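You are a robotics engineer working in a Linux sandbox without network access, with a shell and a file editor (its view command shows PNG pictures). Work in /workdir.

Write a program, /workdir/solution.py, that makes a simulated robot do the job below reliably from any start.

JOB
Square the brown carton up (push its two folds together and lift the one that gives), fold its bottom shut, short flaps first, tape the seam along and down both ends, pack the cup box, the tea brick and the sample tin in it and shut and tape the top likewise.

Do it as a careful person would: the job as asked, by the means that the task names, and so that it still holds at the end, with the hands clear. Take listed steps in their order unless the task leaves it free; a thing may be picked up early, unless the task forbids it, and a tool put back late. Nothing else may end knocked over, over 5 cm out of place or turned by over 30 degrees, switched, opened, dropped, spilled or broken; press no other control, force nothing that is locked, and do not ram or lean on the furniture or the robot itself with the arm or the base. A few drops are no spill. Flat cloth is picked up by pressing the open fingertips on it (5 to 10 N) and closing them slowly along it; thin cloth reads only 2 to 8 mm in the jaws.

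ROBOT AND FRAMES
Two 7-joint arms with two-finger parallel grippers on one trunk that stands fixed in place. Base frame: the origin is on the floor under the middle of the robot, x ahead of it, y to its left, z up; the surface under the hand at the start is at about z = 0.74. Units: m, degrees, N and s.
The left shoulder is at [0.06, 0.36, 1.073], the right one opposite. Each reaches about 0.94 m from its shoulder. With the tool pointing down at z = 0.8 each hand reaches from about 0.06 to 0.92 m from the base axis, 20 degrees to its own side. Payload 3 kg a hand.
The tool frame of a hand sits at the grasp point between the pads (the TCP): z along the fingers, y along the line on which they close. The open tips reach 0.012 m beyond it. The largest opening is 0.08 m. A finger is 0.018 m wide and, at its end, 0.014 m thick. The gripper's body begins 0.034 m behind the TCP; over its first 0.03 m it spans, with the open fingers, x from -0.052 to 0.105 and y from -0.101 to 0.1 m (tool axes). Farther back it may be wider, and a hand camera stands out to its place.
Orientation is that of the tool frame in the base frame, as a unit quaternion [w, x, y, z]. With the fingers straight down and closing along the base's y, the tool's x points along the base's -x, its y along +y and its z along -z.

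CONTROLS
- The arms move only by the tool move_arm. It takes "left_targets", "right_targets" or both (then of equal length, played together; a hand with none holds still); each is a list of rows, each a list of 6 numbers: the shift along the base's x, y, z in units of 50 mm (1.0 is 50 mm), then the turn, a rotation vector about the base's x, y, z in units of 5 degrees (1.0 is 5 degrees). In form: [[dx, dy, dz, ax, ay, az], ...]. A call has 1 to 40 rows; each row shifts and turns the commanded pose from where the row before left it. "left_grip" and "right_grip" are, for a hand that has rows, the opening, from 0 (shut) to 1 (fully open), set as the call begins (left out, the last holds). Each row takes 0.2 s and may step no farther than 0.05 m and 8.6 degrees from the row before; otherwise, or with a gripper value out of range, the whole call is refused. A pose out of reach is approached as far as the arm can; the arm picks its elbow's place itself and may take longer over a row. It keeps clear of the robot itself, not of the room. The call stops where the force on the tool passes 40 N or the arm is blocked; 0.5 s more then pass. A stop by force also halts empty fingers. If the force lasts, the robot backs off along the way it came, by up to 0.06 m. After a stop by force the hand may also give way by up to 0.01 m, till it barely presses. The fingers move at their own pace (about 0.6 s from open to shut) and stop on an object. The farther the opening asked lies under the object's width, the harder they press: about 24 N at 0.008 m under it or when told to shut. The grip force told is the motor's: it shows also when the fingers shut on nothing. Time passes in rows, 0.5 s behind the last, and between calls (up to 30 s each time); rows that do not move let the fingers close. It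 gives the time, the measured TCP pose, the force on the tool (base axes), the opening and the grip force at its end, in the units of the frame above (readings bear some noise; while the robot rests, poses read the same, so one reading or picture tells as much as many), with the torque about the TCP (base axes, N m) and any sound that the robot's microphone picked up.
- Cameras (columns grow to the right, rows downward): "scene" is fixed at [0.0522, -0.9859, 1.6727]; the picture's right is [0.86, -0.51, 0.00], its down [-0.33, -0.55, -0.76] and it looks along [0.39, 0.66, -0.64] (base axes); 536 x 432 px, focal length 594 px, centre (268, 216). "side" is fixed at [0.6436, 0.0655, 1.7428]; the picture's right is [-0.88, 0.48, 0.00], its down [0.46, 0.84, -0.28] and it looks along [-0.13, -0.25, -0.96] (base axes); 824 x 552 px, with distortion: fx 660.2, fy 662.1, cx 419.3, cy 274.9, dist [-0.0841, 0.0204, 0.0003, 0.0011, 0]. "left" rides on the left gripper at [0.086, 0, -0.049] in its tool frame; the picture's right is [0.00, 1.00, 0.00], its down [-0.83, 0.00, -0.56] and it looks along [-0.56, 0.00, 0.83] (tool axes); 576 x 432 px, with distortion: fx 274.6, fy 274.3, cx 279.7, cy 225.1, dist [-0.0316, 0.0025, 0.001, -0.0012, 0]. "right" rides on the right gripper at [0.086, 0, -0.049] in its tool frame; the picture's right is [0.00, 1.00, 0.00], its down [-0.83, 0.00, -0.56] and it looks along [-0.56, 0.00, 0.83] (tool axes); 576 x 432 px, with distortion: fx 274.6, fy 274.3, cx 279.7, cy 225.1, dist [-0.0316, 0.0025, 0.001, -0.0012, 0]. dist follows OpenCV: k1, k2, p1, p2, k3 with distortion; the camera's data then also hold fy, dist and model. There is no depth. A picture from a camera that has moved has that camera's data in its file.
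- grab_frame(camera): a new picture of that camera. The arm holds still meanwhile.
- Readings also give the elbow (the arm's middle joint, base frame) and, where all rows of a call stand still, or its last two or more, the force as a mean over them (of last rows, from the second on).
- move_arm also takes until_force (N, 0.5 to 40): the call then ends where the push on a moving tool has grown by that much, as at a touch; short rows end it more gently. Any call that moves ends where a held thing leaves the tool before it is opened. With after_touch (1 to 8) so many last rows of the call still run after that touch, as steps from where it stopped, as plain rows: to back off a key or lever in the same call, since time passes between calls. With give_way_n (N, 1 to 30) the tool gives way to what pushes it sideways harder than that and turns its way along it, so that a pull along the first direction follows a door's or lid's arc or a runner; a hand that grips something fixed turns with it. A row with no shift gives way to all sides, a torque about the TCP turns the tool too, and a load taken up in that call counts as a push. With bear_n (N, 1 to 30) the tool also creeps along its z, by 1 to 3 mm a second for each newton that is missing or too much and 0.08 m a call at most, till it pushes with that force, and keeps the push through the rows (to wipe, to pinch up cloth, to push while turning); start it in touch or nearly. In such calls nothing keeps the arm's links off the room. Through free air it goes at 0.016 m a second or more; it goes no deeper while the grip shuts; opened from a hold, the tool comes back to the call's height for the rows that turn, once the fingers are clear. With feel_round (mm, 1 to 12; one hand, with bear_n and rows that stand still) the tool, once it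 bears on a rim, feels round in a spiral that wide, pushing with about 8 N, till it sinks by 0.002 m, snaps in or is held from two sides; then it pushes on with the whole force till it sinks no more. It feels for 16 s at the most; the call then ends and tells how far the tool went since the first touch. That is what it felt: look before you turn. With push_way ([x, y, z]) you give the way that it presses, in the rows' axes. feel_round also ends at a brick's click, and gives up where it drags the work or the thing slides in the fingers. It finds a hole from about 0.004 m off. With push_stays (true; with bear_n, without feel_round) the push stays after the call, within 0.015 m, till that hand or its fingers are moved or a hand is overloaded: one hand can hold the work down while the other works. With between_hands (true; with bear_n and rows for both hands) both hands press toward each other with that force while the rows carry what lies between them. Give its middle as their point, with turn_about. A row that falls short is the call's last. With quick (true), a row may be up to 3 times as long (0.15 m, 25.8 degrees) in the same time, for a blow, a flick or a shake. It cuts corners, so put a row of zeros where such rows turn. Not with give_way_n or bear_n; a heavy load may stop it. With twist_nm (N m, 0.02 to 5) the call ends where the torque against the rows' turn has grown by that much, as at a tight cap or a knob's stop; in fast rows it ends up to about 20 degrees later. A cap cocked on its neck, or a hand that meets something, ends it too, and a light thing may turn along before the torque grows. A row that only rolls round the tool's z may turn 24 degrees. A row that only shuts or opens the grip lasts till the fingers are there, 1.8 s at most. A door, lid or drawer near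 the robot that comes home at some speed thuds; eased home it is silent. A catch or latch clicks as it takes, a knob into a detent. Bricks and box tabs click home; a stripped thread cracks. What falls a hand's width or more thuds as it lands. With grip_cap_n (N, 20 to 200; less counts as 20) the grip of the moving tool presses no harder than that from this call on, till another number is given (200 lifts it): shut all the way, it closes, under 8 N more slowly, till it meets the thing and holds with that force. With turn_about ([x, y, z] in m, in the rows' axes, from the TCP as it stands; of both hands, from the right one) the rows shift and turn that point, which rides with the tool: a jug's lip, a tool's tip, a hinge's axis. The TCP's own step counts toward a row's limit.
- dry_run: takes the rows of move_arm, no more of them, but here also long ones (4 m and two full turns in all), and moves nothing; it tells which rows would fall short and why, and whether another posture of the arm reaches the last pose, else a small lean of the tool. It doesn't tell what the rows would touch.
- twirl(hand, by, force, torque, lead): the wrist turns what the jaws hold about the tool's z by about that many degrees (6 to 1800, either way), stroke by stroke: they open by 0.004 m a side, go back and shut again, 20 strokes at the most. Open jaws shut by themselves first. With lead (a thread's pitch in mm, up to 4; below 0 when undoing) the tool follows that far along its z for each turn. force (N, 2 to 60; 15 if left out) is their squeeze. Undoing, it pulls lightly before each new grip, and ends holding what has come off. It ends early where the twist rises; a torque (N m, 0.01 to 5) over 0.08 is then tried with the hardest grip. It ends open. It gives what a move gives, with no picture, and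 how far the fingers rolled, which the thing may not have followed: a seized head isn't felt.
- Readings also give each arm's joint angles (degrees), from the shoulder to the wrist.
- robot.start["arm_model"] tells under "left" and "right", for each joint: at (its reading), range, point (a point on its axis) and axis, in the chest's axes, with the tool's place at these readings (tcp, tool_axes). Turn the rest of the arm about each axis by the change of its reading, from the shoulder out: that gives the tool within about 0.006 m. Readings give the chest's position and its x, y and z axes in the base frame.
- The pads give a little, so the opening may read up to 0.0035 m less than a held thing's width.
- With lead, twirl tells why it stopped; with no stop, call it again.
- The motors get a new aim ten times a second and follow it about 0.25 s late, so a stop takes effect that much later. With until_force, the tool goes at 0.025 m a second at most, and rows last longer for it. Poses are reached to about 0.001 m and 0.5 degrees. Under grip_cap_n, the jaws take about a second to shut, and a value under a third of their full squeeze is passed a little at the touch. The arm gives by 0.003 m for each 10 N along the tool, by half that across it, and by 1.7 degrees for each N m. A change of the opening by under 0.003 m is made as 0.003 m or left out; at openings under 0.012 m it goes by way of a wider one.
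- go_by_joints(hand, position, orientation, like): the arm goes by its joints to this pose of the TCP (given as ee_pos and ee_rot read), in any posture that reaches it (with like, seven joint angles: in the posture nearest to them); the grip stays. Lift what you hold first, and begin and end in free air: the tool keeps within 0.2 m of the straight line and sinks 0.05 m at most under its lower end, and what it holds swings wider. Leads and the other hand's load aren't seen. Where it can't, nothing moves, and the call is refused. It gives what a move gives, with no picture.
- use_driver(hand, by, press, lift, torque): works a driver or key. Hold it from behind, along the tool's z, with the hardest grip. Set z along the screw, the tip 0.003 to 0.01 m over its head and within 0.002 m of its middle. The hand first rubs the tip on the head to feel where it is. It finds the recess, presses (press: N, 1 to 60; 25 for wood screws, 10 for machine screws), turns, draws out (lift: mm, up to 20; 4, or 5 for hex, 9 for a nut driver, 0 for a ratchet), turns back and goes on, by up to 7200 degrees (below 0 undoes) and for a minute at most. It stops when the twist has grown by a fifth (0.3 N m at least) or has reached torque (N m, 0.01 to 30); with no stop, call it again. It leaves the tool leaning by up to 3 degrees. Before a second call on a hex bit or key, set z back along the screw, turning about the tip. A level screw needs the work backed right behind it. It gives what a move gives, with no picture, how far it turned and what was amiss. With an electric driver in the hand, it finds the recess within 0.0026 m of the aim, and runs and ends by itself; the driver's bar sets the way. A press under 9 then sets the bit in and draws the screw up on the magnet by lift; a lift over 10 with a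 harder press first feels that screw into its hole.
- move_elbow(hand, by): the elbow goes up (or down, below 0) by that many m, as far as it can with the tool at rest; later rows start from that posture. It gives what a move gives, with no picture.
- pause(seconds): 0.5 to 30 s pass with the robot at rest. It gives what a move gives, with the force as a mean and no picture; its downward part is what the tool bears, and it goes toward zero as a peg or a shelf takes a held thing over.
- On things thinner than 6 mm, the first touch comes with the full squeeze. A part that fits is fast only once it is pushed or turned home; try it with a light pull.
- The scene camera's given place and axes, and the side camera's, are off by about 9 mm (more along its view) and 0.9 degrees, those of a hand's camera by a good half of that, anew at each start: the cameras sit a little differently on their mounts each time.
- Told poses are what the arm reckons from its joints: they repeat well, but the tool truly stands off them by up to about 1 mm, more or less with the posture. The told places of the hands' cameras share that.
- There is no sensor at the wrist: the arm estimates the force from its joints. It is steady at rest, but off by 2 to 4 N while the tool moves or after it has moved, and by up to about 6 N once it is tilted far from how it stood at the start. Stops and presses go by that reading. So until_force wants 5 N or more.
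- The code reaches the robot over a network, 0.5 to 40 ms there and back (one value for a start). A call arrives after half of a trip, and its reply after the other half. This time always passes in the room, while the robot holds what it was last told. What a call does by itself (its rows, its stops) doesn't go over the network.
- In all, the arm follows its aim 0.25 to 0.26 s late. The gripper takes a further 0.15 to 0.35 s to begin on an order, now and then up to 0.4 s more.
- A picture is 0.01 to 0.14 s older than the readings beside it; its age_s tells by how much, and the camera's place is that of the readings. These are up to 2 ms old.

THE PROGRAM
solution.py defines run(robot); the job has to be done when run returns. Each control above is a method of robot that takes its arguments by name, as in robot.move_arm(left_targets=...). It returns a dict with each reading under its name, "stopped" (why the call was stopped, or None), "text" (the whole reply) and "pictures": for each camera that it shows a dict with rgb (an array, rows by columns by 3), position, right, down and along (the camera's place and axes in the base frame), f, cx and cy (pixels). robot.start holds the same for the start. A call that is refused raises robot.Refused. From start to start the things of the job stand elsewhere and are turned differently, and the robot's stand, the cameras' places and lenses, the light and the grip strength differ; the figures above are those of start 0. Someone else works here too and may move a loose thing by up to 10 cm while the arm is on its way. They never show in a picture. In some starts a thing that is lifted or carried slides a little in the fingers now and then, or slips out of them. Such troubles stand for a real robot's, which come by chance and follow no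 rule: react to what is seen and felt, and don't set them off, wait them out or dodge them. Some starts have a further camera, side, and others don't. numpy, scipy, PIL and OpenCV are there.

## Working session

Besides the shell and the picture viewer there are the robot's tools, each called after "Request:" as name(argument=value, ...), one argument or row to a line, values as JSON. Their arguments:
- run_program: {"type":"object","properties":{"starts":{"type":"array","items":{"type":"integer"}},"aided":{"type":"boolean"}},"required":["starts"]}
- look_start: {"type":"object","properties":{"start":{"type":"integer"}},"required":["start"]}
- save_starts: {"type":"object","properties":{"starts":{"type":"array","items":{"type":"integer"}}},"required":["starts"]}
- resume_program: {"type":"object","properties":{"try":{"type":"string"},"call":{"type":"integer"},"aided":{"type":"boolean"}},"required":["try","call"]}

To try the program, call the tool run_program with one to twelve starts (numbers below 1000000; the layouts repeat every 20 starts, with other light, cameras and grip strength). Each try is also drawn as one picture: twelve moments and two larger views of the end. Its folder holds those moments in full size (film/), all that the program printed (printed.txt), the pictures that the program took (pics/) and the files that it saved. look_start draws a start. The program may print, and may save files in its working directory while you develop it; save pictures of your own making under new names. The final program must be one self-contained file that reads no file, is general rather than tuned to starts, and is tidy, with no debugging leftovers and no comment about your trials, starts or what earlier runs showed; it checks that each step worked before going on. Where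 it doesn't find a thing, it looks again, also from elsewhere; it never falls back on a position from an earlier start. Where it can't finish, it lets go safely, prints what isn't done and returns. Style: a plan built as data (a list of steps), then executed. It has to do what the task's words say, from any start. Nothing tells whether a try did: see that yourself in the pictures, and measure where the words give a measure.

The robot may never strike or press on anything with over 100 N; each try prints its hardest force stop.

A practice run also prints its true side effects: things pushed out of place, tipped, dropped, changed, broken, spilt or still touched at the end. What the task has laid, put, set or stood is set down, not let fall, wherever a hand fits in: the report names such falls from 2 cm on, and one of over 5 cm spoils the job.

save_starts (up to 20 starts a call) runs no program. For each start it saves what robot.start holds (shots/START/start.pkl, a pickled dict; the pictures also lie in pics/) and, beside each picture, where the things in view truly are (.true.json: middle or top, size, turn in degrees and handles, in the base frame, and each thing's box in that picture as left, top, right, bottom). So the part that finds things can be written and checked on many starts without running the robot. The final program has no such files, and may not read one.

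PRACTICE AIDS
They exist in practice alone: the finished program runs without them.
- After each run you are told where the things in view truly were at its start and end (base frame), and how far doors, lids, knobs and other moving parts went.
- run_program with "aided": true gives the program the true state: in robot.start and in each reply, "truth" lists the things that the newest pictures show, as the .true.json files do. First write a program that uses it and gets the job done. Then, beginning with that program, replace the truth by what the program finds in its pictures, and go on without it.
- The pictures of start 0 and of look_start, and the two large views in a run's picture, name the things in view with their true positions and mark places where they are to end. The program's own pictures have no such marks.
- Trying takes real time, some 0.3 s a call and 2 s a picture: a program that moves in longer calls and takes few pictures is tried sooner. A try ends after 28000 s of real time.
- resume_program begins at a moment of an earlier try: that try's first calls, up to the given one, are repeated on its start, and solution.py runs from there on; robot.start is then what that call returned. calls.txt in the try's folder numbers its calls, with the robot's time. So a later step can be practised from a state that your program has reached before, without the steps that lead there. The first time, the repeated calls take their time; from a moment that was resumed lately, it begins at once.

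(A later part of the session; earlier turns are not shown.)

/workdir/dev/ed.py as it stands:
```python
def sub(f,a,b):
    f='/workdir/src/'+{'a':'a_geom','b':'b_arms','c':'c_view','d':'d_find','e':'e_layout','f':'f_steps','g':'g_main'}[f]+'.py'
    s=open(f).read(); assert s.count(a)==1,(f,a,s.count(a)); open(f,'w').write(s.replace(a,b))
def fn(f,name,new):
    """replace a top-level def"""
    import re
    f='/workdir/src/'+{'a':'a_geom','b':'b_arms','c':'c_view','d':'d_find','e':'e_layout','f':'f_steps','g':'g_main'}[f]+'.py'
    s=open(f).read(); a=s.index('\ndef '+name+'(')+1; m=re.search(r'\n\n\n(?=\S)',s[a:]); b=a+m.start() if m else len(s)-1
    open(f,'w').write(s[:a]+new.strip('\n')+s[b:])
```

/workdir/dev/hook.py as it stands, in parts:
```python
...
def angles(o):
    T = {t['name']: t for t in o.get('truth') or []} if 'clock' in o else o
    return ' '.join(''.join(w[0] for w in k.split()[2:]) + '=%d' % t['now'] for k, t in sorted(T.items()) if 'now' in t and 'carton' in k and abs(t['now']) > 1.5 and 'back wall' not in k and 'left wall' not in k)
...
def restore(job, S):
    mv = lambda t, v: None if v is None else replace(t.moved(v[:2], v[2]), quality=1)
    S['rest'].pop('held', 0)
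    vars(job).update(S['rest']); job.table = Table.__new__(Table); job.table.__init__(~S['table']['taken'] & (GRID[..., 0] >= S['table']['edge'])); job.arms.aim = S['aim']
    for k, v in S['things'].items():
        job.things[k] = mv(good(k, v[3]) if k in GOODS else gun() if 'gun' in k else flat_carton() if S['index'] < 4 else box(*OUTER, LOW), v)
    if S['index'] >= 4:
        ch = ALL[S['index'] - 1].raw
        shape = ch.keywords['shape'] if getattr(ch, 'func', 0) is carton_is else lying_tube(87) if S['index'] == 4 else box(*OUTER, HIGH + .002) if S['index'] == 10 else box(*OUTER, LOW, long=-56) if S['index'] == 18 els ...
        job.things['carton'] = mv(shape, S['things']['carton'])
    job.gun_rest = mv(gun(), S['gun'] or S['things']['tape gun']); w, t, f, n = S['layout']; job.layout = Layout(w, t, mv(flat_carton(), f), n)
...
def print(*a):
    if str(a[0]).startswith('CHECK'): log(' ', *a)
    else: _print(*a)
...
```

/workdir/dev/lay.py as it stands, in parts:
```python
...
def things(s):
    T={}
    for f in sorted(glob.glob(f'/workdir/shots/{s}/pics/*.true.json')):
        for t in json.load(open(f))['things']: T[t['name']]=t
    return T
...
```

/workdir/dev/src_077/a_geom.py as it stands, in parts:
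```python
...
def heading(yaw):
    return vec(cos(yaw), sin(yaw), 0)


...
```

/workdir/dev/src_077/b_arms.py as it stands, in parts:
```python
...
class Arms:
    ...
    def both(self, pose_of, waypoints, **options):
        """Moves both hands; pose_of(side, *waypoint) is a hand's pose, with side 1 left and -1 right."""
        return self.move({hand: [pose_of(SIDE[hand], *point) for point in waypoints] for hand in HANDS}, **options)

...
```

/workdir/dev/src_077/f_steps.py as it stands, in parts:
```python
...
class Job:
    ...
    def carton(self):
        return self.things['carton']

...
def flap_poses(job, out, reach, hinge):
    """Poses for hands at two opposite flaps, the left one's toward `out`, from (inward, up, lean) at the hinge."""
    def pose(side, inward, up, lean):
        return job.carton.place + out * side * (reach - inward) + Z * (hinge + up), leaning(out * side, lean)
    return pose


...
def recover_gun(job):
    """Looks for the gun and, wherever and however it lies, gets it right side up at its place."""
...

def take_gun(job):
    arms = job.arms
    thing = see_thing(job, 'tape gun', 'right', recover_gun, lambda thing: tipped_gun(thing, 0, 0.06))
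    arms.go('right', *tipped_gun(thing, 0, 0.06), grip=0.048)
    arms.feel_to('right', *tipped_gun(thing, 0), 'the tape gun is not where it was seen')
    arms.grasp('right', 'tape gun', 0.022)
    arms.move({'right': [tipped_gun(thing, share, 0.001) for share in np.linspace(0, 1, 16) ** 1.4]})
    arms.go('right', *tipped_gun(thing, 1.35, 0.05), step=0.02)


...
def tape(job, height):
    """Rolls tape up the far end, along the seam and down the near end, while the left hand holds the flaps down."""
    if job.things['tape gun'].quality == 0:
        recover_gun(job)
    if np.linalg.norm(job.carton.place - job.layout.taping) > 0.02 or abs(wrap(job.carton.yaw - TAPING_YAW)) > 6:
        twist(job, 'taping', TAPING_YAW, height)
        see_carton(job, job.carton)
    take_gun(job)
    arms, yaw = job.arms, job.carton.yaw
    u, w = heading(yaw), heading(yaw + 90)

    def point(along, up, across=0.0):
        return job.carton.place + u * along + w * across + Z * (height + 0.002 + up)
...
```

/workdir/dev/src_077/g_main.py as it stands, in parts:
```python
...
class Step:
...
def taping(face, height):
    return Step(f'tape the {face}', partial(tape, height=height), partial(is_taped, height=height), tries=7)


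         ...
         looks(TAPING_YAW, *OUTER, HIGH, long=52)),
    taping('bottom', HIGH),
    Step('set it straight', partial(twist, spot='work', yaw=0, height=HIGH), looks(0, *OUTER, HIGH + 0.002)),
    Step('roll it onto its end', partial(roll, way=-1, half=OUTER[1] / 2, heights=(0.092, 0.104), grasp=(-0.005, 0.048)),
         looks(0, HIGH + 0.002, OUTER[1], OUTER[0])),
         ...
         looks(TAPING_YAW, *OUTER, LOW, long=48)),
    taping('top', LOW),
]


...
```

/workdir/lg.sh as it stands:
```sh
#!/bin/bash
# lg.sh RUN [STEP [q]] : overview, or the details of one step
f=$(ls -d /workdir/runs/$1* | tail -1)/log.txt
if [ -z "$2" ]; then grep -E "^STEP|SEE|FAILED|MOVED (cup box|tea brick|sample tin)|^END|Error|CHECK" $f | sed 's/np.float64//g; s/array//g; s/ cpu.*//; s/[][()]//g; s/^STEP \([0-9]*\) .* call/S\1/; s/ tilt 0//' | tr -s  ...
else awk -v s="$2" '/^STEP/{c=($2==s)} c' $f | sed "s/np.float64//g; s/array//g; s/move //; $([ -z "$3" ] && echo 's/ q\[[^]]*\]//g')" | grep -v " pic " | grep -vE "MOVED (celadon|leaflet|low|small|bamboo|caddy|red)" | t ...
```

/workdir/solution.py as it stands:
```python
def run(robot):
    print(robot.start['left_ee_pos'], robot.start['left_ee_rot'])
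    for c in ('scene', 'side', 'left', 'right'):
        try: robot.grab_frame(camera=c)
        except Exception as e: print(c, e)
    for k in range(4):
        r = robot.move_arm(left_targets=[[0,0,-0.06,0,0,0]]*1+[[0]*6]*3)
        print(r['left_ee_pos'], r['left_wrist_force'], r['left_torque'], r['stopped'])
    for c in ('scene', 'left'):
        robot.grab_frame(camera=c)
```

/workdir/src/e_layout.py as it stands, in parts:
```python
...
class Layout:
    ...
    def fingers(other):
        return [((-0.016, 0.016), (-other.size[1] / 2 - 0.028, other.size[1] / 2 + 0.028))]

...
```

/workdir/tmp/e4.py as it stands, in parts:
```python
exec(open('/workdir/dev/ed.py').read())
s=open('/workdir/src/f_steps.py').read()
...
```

View /workdir/tmp/a.png

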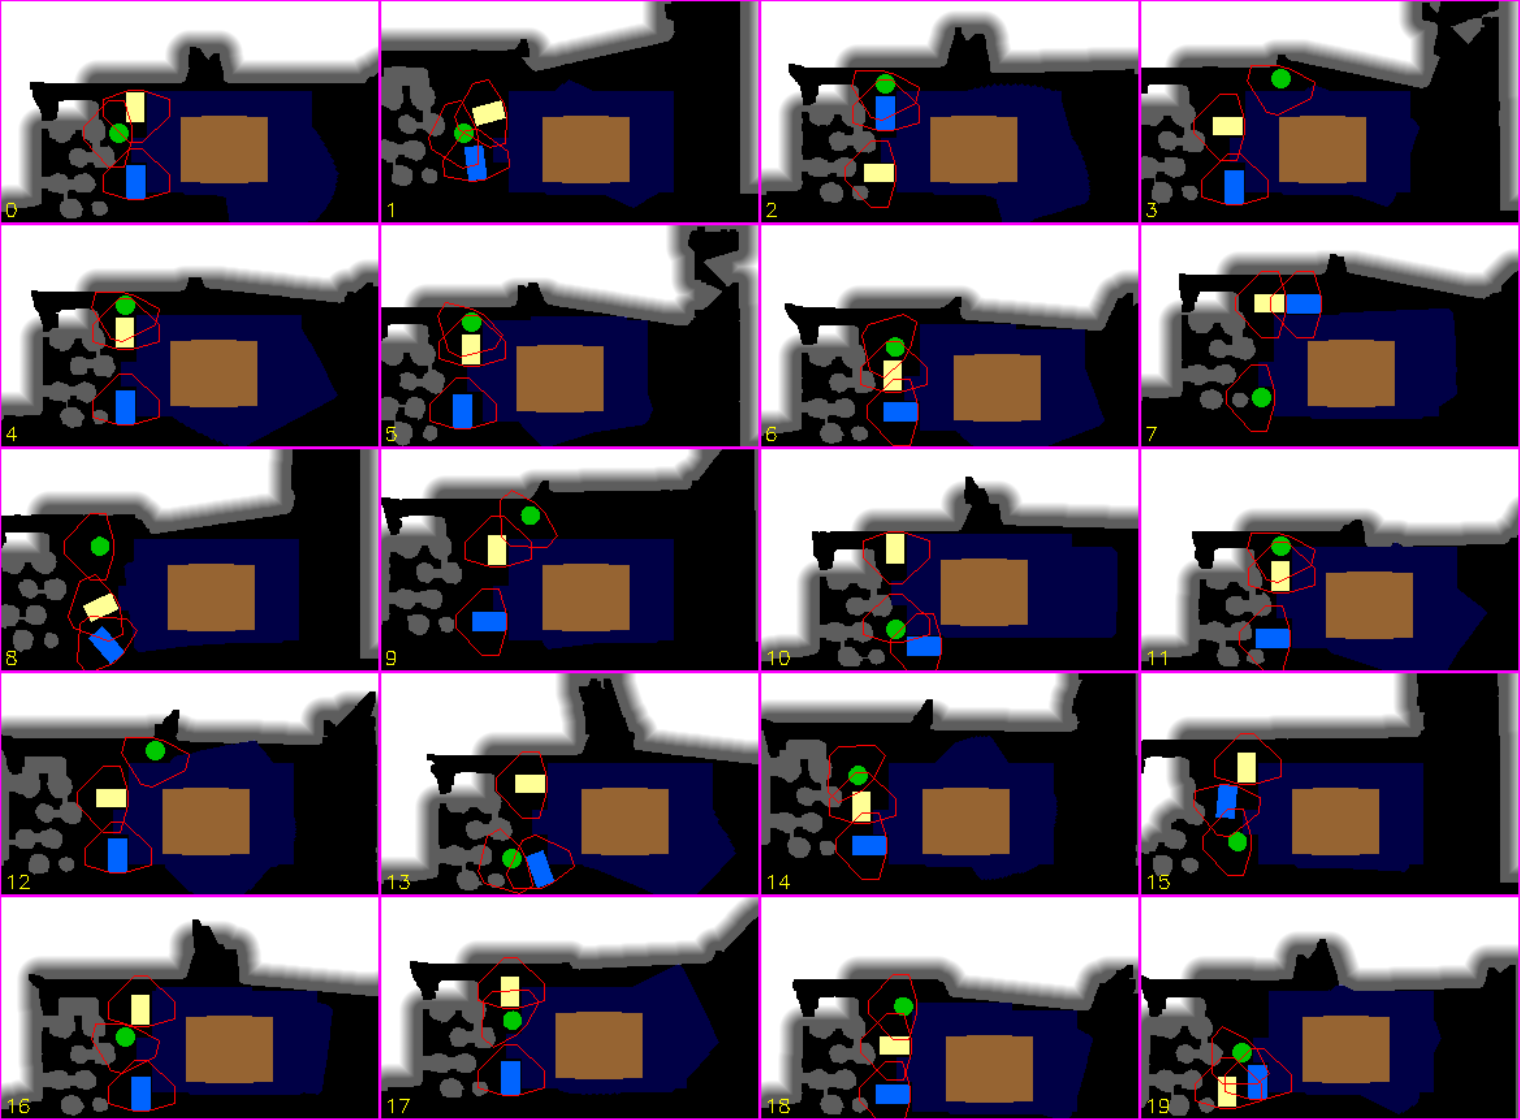

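```bash
cd /workdir && for s in 74 81 75; do ./lg.sh 077_start$s 13 q | cut -c1-260; done; echo; ./lg.sh 077_start79 | grep -B1 -A2 -i "shifted"; ./lg.sh 077_start82 | head -5
```

```text
STEP 13 open its top wide call 220 t=416
 .221 421s l[ 0.502 -0.008 0.963] F[ 2 -1 -1] g32 q[ 30 8 8 129 37 33 -84] r[ 0.501 -0.101 0.964] F[ 0 0 -1] g32 q[ 24 0 3 139 40 35 -94] 
 .222 422s l[ 0.503 -0.007 0.906] F[ 0 -2 0] g32 q[ 29 15 9 129 42 27 -90] r[ 0.501 -0.101 0.906] F[ 0 -1 0] g32 q[ 24 7 5 140 48 29 -103] 
 .223 424s l[0.502 0.011 0.907] F[ 2 -4 0] g31 q[ 28 14 9 131 43 27 -92] r[ 0.502 -0.12 0.909] F[0 3 3] g32 q[ 22 6 4 141 47 30 -104] row 6 (right hand): the force on the
 FAILED stopped in row 6 (right hand): the force on the tool passed its limit at 40 N (the readings are from after the stop); the commanded pose is now the measured one
 .224 426s l[0.503 0.011 0.907] F[ 1 -4 0] g43 q[ 28 14 9 131 42 27 -91] 
 .225 427s l[0.502 0.012 1.026] F[ 0 -3 -2] g43 q[ 27 0 8 129 32 41 -80] 
 .226 428s r[ 0.501 -0.121 0.907] F[0 0 0] g44 q[ 22 6 4 141 48 30 -104] 
 .227 430s r[ 0.501 -0.122 1.028] F[ 1 -1 1] g44 q[ 21 -8 3 138 34 44 -89] 
 .228 432s l[0.528 0.139 1.173] F[ 1 -1 -1] g80 q[ 20 -6 3 110 4 79 -67] r[ 0.527 -0.249 1.171] F[ 0 -1 0] g80 q[ 12 -12 0 117 2 80 -78] 
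 locate card 0.4999 -0.0571 -0.6 q0.92 [-3. -0. 1. 2. -2.]
 SEE carton 0.500 -0.057 -0.6 q0.92 [-3. -0. 1. 2. -2.] err (([ 0.9, -2.1]), (-0.1)) rw=87 cpu 2.5
 FAILED check
STEP 13 open its top wide call 230 t=432
 .231 436s l[ 0.5 -0.011 0.963] F[ 2 -1 0] g32 q[ 29 8 9 130 36 32 -82] r[ 0.499 -0.103 0.961] F[2 0 0] g32 q[ 24 0 3 140 40 36 -95] 
 .232 437s l[ 0.5 -0.011 0.906] F[ 1 -2 1] g32 q[ 28 15 11 130 42 25 -89] r[ 0.498 -0.104 0.905] F[ 0 -1 1] g32 q[ 24 7 4 140 48 29 -103] 
 .233 442s l[0.502 0.065 0.862] F[-2 -3 5] g33 q[ 21 16 12 135 51 23 -104] r[ 0.498 -0.179 0.861] F[0 1 6] g32 q[ 18 10 2 143 54 29 -118] btf=-97 ftf=-99 
 .234 449s paus l[0.502 0.065 0.862] F[-2 -3 5] g33 q[ 21 16 12 135 51 23 -104] r[ 0.498 -0.179 0.861] F[0 2 6] g32 q[ 18 10 2 143 54 29 -118] 
 .235 452s l[0.501 0.095 1.032] F[ 3 -1 -1] g32 q[ 19 -7 7 136 34 45 -88] r[ 0.498 -0.21 1.03 ] F[0 0 1] g32 q[ 14 -13 -2 142 32 50 -98] btf=-56 ftf=-57 
 .236 453s l[0.526 0.136 1.172] F[ 0 -3 -1] g80 q[ 15 -6 9 110 4 79 -66] r[ 0.526 -0.251 1.171] F[1 0 0] g80 q[ 10 -13 2 117 3 79 -78] 
 locate card 0.4988 -0.0596 -0.4 q0.91 [ -2. -57. -60. 1. -1.]
 SEE carton 0.499 -0.060 -0.4 q0.91 [ -2. -57. -60. 1. -1.] err (([ 0.8, -1.1]), (-0.1)) btf=-56 ftf=-57 rw=87 cpu 2.4
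STEP 13 open its top wide call 191 t=371
 .192 375s l[ 0.501 -0.008 0.964] F[1 0 0] g32 q[ 39 8 -2 129 38 34 -85] r[ 0.498 -0.1 0.964] F[ 2 -3 3] g32 q[ 24 -1 3 140 40 35 -94] 
 .193 377s l[ 0.501 -0.008 0.906] F[-1 -2 2] g32 q[ 32 15 6 129 43 27 -91] r[ 0.498 -0.101 0.906] F[3 0 3] g32 q[ 24 7 4 140 48 29 -102] 
 .194 379s l[0.501 0.014 0.908] F[ 0 -3 3] g32 q[ 31 13 6 132 44 28 -93] r[ 0.498 -0.124 0.907] F[4 1 6] g32 q[ 23 5 3 142 47 30 -104] row 7 (right hand): the force on th
 FAILED stopped in row 7 (right hand): the force on the tool passed its limit at 40 N (the readings are from after the stop); the commanded pose is now the measured one
 .195 380s l[0.501 0.013 0.908] F[ 0 -4 3] g44 q[ 31 13 6 132 44 28 -93] 
 .196 382s l[0.502 0.015 1.026] F[0 0 0] g44 q[ 30 0 4 129 32 41 -80] btf=-2 
 .197 383s r[ 0.498 -0.124 0.906] F[ 1 -1 2] g44 q[ 23 5 3 142 48 30 -104] 
 .198 385s r[ 0.498 -0.124 1.027] F[4 1 1] g44 q[ 21 -9 2 139 34 44 -89] 
 .199 386s l[0.525 0.14 1.172] F[ 1 -1 0] g80 q[ 24 -6 0 110 3 80 -66] r[ 0.525 -0.248 1.172] F[1 0 2] g80 q[ 12 -12 0 117 3 80 -78] 
 locate card 0.4988 -0.0606 -1.6 q0.88 [-3. 2. 0. 2. -2.]
 SEE carton 0.499 -0.061 -1.6 q0.88 [-3. 2. 0. 2. -2.] err (([ 0.8, -1.1]), (-0.2)) btf=-2 rw=87 cpu 2.9
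 FAILED check
STEP 13 open its top wide call 201 t=386
 .202 391s l[ 0.5 -0.014 0.962] F[0 1 0] g32 q[ 32 9 6 129 37 33 -84] r[ 0.497 -0.107 0.962] F[3 0 2] g32 q[ 24 -1 3 140 41 35 -94] 
 .203 392s l[ 0.5 -0.014 0.905] F[ 0 -1 1] g32 q[ 31 15 8 129 42 27 -90] r[ 0.497 -0.106 0.905] F[ 2 -3 3] g32 q[ 24 6 4 140 49 29 -103] 
 .204 398s l[0.502 0.061 0.862] F[-3 -3 5] g32 q[ 27 16 6 134 52 25 -107] r[ 0.496 -0.182 0.861] F[3 0 6] g32 q[ 19 9 1 144 56 28 -118] btf=-99 ftf=-98 
 .205 404s paus l[0.502 0.062 0.862] F[-2 -4 4] g32 q[ 27 16 6 135 52 25 -107] r[ 0.496 -0.182 0.861] F[3 0 6] g32 q[ 19 9 1 144 56 28 -118] 
 .206 406s l[0.503 0.092 1.032] F[ 0 -2 -1] g32 q[ 25 -6 1 135 33 45 -88] r[ 0.494 -0.212 1.031] F[ 3 -1 0] g32 q[ 14 -14 -2 143 32 50 -97] btf=-57 ftf=-57 
 .207 408s l[0.524 0.133 1.172] F[0 0 0] g80 q[ 21 -6 3 110 4 80 -66] r[ 0.525 -0.253 1.171] F[ 1 -1 3] g80 q[ 10 -12 2 117 3 80 -79] 
 locate card 0.4989 -0.0615 -2.1 q0.90 [ -2. -60. -57. 1. -2.]
 SEE carton 0.499 -0.061 -2.1 q0.90 [ -2. -60. -57. 1. -2.] err (([ 0.9, -2. ]), (-0.1)) btf=-57 ftf=-57 rw=87 cpu 2.6
STEP 13 open its top wide call 183 t=360
 .184 364s l[0.503 0.024 0.963] F[-1 0 1] g32 q[ 28 6 6 132 38 34 -87] r[ 0.501 -0.068 0.964] F[-1 0 0] g32 q[ 12 2 18 137 40 34 -91] 
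 .185 366s l[0.503 0.025 0.906] F[0 0 0] g32 q[ 27 13 8 133 44 27 -94] r[ 0.501 -0.069 0.907] F[-2 0 1] g32 q[ 12 9 19 137 44 27 -97] 
 .186 371s l[0.504 0.101 0.864] F[-2 -3 5] g32 q[ 21 14 8 138 52 26 -109] r[ 0.5 -0.143 0.864] F[-1 1 6] g32 q[ 7 12 18 142 51 25 -112] btf=-96 ftf=-96 
 .187 377s paus l[0.504 0.101 0.863] F[-1 -3 4] g32 q[ 21 14 8 138 52 26 -109] r[ 0.5 -0.143 0.864] F[-1 1 5] g32 q[ 7 12 18 142 51 25 -112] 
 .188 379s l[0.505 0.131 1.033] F[-1 -1 -2] g32 q[ 18 -9 3 137 33 47 -91] r[ 0.499 -0.174 1.033] F[-3 -1 -1] g32 q[ 4 -12 13 141 36 50 -96] btf=-56 ftf=-56 
 .189 381s l[0.528 0.172 1.174] F[0 0 0] g80 q[ 14 -8 6 112 4 80 -70] r[ 0.528 -0.214 1.173] F[-1 1 1] g80 q[ 0 -11 15 114 6 80 -77] 
 .190 383s go_b r[ 0.528 -0.214 1.173] F[-1 0 0] g80 q[ 14 -10 2 114 3 80 -74] 
 locate card 0.5008 -0.0233 -1.1 q0.90 [ -3. -56. -56. 1. -0.]
 SEE carton 0.501 -0.023 -1.1 q0.90 [ -3. -56. -56. 1. -0.] err (([-0.2, -0.8]), (-0.2)) btf=-56 ftf=-56 rw=87 cpu 2.8

S19 322 t=645 | MOVED cup box 0.524 -0.061 0.769 0.51 -0.021 0.769 -152.0 4 | MOVED tea brick 0.483 -0.055 0.801 0.471 -0.036 0.801 117.0 4 | MOVED sample tin 0.429 -0.057 0.769 0.425 -0.063 0.769 -156.0 0 | SEE carton 0.477 -0.034 27.2 q0.94 -2. 45. 46. err 0. , -0.3, -0.0 btf=45 ftf=45 ltf=88 rtf=88 rw=87
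S20 330 t=657 | SEE tape gun q0.91 err -0. 0.3 0.2 | CHECK handle 14.4 | FAILED the tape gun has shifted in the fingers | SEE carton 0.476 -0.033 27.0 q0.95 -2. 48. 49. err 0.2, -0.7, -0.1 btf=49 ftf=48 ltf=88 rtf=88 rw=87 | CHECK tape top -7 tail 0 0 1 0 0 0 0 3 22 36 35 35 | FAILED check
S20 357 t=711 | SEE tape gun q0.92 err 0.2 -0.1 -0.0 | CHECK handle 20.2 | FAILED the tape gun slipped out of the fingers | SEE carton 0.477 -0.033 26.7 q0.94 -3. 80. 81. err -0. , -0.9, 0.1 btf=90 ftf=90 ltf=90 rtf=90 rw=87 | CHECK tape top 65 tail 37 30 28 29 27 28 27 27 29 33 35 32 | CHECK tape top 62 tail 44 39 38 38 37 35 35 34 34 33 32 31 |END call 402 None bbf=90 btf=90 fbf=90 ftf=90 lbf=89 ltf=90 rbf=89 rtf=90 rw=87

S0 0 t=0
S1 12 t=10 | SEE cup box q0.83 err -1.5 1.3 -0.1 | SEE tea brick q0.95 err 0.2 -0.5 -0.2 | MOVED tea brick 0.457 -0.019 0.753 0.509 -0.017 0.753 -97.0 0 | FAILED the tea brick is not where it was seen | FAILED check
S1 34 t=52 | SEE tea brick q0.95 err -0.1 -0.6 -0.2 | SEE sample tin q0.91 err -0.7 -1. -3.5
S2 63 t=96 | SEE carton 0.478 -0.251 -164.1 q0.97 err -0.5, -1.5, -0.1  | SEE carton 0.495 -0.162 -114.2 q0.90 err -0.5, -0.7, -0.2 rw=2 | SEE carton 0.500 -0.125 -90.6 q0.94 err 0.1, -1.5, 0.4 rw=2
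```

```bash
cd /workdir && cat dv.py; cat > dev/x_splay.py <<'E'
def _splay_test(job):
    arms = job.arms
    rng = np.random.default_rng(1)
    pose0 = flap_poses(job, heading(job.carton.yaw + 90), WIDTH / 2, LOW)
    arms.both(pose0, [(-0.03, 0.18, 25), (0.026, 0.11, 25)], grip=0.032)
    for up in (0.053, 0.045, 0.061):
        bad = []
        for k in range(14):
            d = rng.uniform(-0.002, 0.002, 3)
            def pose(side, *a):
                p, r = pose0(side, *a); return p + d, r
            arms.both(pose, [(0.03, 0.09, 25), (0.028, up, 25)], step=0.02)
            try: arms.both(pose, [(-0.01, up, 25)], step=0.005)
            except Failed as e: bad.append(str(e)[11:30] + ' d%s' % np.round(d * 1000, 1))
            arms.both(pose, [(0.028, up, 25)], step=0.02)
        print(up, len(bad), bad, angles(arms.reply))
PLAN[13].action = _splay_test; PLAN[13].check = None
E
X=dev/x_splay.py ./dv.py 14 077_start74 13
```

```text
#!/usr/bin/env python3
# dv.py [STOP] [RUN INDEX] : build dev solution; with RUN INDEX resume state
import sys,glob,zlib,base64,pickle,os,py_compile
a=sys.argv[1:]; stop=int(a[0]) if a else 99; st=''
if len(a)>2:
    d=sorted(glob.glob('/workdir/runs/'+a[1]+'*'))[-1]; raw=open(f'{d}/state_{a[2]}.pkl','rb').read(); st=base64.b64encode(zlib.compress(raw)).decode(); print(os.path.basename(d),'call',pickle.loads(raw)['n'])
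s=''.join(open(f).read() for f in sorted(glob.glob('/workdir/src/*.py')))+open('/workdir/dev/hook.py').read()+f'STOP={stop}\nSTATE={st!r}\n'
if os.environ.get('X'): s+=open(os.environ['X']).read()
open('/workdir/solution.py','w').write(s); py_compile.compile('/workdir/solution.py',doraise=True)
077_start74 call 220
```

Request:
resume_program(
  try="077_start74",
  call=220,
  aided=true,
)

```text
start 74: the program ran to its end; ended at 637 s after 144 calls; force stops 0; side effects: none; picture: runs/079_start74/film.png
truly, at the start (base frame, m): brown carton middle [0.601, -0.07, 0.742], turned -146.0 degrees; cup box middle [0.435, 0.171, 0.762], turned -105.0 degrees; brown carton inside top [0.573, -0.029, 0.813], turned -146.0 degrees; tea brick middle [0.55, 0.176, 0.753], turned -93.0 degrees; sample tin middle [0.643, 0.28, 0.762], turned 3.0 degrees; brown carton back top flap middle [0.536, -0.224, 0.751], turned to 0.0 degrees (shut 90.0, open 0.0); brown carton front top flap middle [0.652, -0.146, 0.742], turned to 0.0 degrees (shut 90.0, open 0.0); brown carton left top flap middle [0.675, -0.126, 0.748], turned to 0.0 degrees (shut 90.0, open 0.0); brown carton right top flap middle [0.508, -0.237, 0.744], turned to -0.0 degrees (shut 90.0, open 0.0); red tape gun middle [0.601, -0.411, 0.769], turned 10.0 degrees; brown carton back wall middle [0.485, -0.148, 0.751], turned to 178.0 degrees (shut 90.0, open 0.0); leaflet middle [0.877, -0.163, 0.873], turned -91.0 degrees; brown carton left wall middle [0.626, -0.053, 0.748], turned to 2.0 degrees (shut 90.0, open 0.0); brown carton right wall middle [0.46, -0.165, 0.744], turned to 2.0 degrees (shut 90.0, open 0.0); small caddy middle [0.573, 0.365, 0.765], turned 90.0 degrees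; clay lid rest middle [0.42, 0.375, 0.753], turned 90.0 degrees
truly, at the end (base frame, m): brown carton middle [0.487, -0.126, 0.797], turned 179.0 degrees; cup box middle [0.428, 0.247, 0.762], turned -90.0 degrees; brown carton inside top [0.488, -0.054, 0.748], turned 179.0 degrees; tea brick middle [0.549, 0.268, 0.753], turned -180.0 degrees; sample tin middle [0.643, 0.28, 0.762], turned 3.0 degrees; brown carton back top flap middle [0.483, 0.024, 0.889], turned to -9.8 degrees (shut 90.0, open 0.0); brown carton front top flap middle [0.487, -0.131, 0.888], turned to -8.3 degrees (shut 90.0, open 0.0); brown carton left top flap middle [0.586, -0.056, 0.885], turned to 0.8 degrees (shut 90.0, open 0.0); brown carton right top flap middle [0.383, -0.053, 0.885], turned to -0.0 degrees (shut 90.0, open 0.0); brown carton back wall middle [0.483, 0.018, 0.798], turned to 92.7 degrees (shut 90.0, open 0.0); brown carton left wall middle [0.587, -0.055, 0.798], turned to 87.3 degrees (shut 90.0, open 0.0); brown carton right wall middle [0.383, -0.052, 0.798], turned to 87.3 degrees (shut 90.0, open 0.0); brown carton back bottom flap middle [0.482, -0.018, 0.742], turned to 89.8 degrees (shut 90.0, open 0.0); brown carton front bottom flap middle [0.487, -0.09, 0.742], turned to 90.0 degrees (shut 90.0, open 0.0); brown carton left bottom flap middle [0.551, -0.056, 0.746], turned to 89.7 degrees (shut 90.0, open 0.0); brown carton right bottom flap middle [0.419, -0.051, 0.746], turned to 89.7 degrees (shut 90.0, open 0.0)
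truly, parts that move: brown carton back top flap turns from 90 (shut) to 0 (open) degrees: 0 at the start, -24.2 to 3 on the way, -9.8 at the end; brown carton front top flap turns from 90 (shut) to 0 (open) degrees: 0 at the start, -22.7 to 2.1 on the way, -8.3 at the end; brown carton left top flap turns from 90 (shut) to 0 (open) degrees: 0 at the start, 0 to 0.9 on the way, 0.8 at the end; brown carton right top flap turns from 90 (shut) to 0 (open) degrees: -0 at the start, -0 to -0 on the way, -0 at the end; brown carton back wall turns from 90 (shut) to 0 (open) degrees: 178 at the start, 45 to 178 on the way, 92.7 at the end; brown carton left wall turns from 90 (shut) to 0 (open) degrees: 2 at the start, 2 to 135 on the way, 87.3 at the end; brown carton right wall turns from 90 (shut) to 0 (open) degrees: 2 at the start, 2 to 135 on the way, 87.3 at the end; brown carton right bottom flap turns from 90 (shut) to 0 (open) degrees: -0 at the start, -0 to 149.1 on the way, 89.7 at the end
0.053 0 [] bbf=90 btf=-9 fbf=90 ftf=-7 lbf=89 rbf=89 rw=87
open its top wide: the left hand fell short of its aim
open its top wide: the right hand fell short of its aim
0.053 0 [] bbf=89 btf=-9 fbf=90 ftf=-8 lbf=89 rbf=89 rw=87
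open its top wide: the left hand fell short of its aim
Not done: open its top wide
```

```bash
cd /workdir && ls runs/077_start74 | grep -v state_; cat runs/077_start74/printed.txt; grep -l "force on the tool passed" runs/0[67]*/log.txt | while read f; do echo $f $(awk '/^STEP/{s=$2} /FAILED.*passed its limit|row [0-9]+ .*passed its/{printf "S%s ",s}' $f); done
```

```text
calls.txt
film
film.png
log.txt
pics
printed.txt
solution.py
open its top wide: stopped in row 6 (right hand): the force on the tool passed its limit at 40 N (the readings are from after the stop); the commanded pose is now the measured one
All steps are done.
runs/063_start42/log.txt S3 S3
runs/063_start49/log.txt S20 S20
runs/063_start50/log.txt S3 S3
runs/067_start43/log.txt S9 S9 S9 S9 S9 S9 S9 S9
runs/069_start41/log.txt S3 S3 S3 S3
runs/069_start44/log.txt S1 S1
runs/072_start41/log.txt S3
runs/074_start61/log.txt S3
runs/074_start63/log.txt S3
runs/074_start68/log.txt S18 S18 S18 S18 S18 S18
runs/074_start71/log.txt S13 S13 S18 S18 S18 S18 S18 S18
runs/077_start74/log.txt S13 S13
runs/077_start81/log.txt S13 S13
```

```bash
cd /workdir && cat > /tmp/e.py <<'E'
exec(open('/workdir/dev/ed.py').read())
sub('f',"""    if job.things['tape gun'].quality == 0:
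        recover_gun(job)
    if np.linalg.norm(job.carton.place - job.layout.taping)""","""    tidy_gun(job)
    if np.linalg.norm(job.carton.place - job.layout.taping)""")
sub('f',"""def take_gun(job):""","""def tidy_gun(job):
    \"\"\"Gets the gun back to its place if it has slipped out of the fingers.\"\"\"
    if job.things['tape gun'].quality == 0:
        recover_gun(job)


def take_gun(job):""")
sub('g',"""    taping('bottom', HIGH),
""","""    taping('bottom', HIGH),
    Step('have the tape gun out of the way', tidy_gun),
""")
sub('g',"""    taping('top', LOW),
""","""    taping('top', LOW),
    Step('have the tape gun at its place', tidy_gun),
""")
s=open('/workdir/dev/hook.py').read()
s=s.replace("box(*OUTER, HIGH + .002) if S['index'] == 10 else box(*OUTER, LOW, long=-56) if S['index'] == 18","box(*OUTER, HIGH + .002) if S['index'] in (10, 11) else box(*OUTER, LOW + .002) if S['index'] == 22 else box(*OUTER, LOW, long=-56) if S['index'] == 19")
open('/workdir/dev/hook.py','w').write(s)
E
python3 /tmp/e.py
./dv.py
```

```text
(no output)
```

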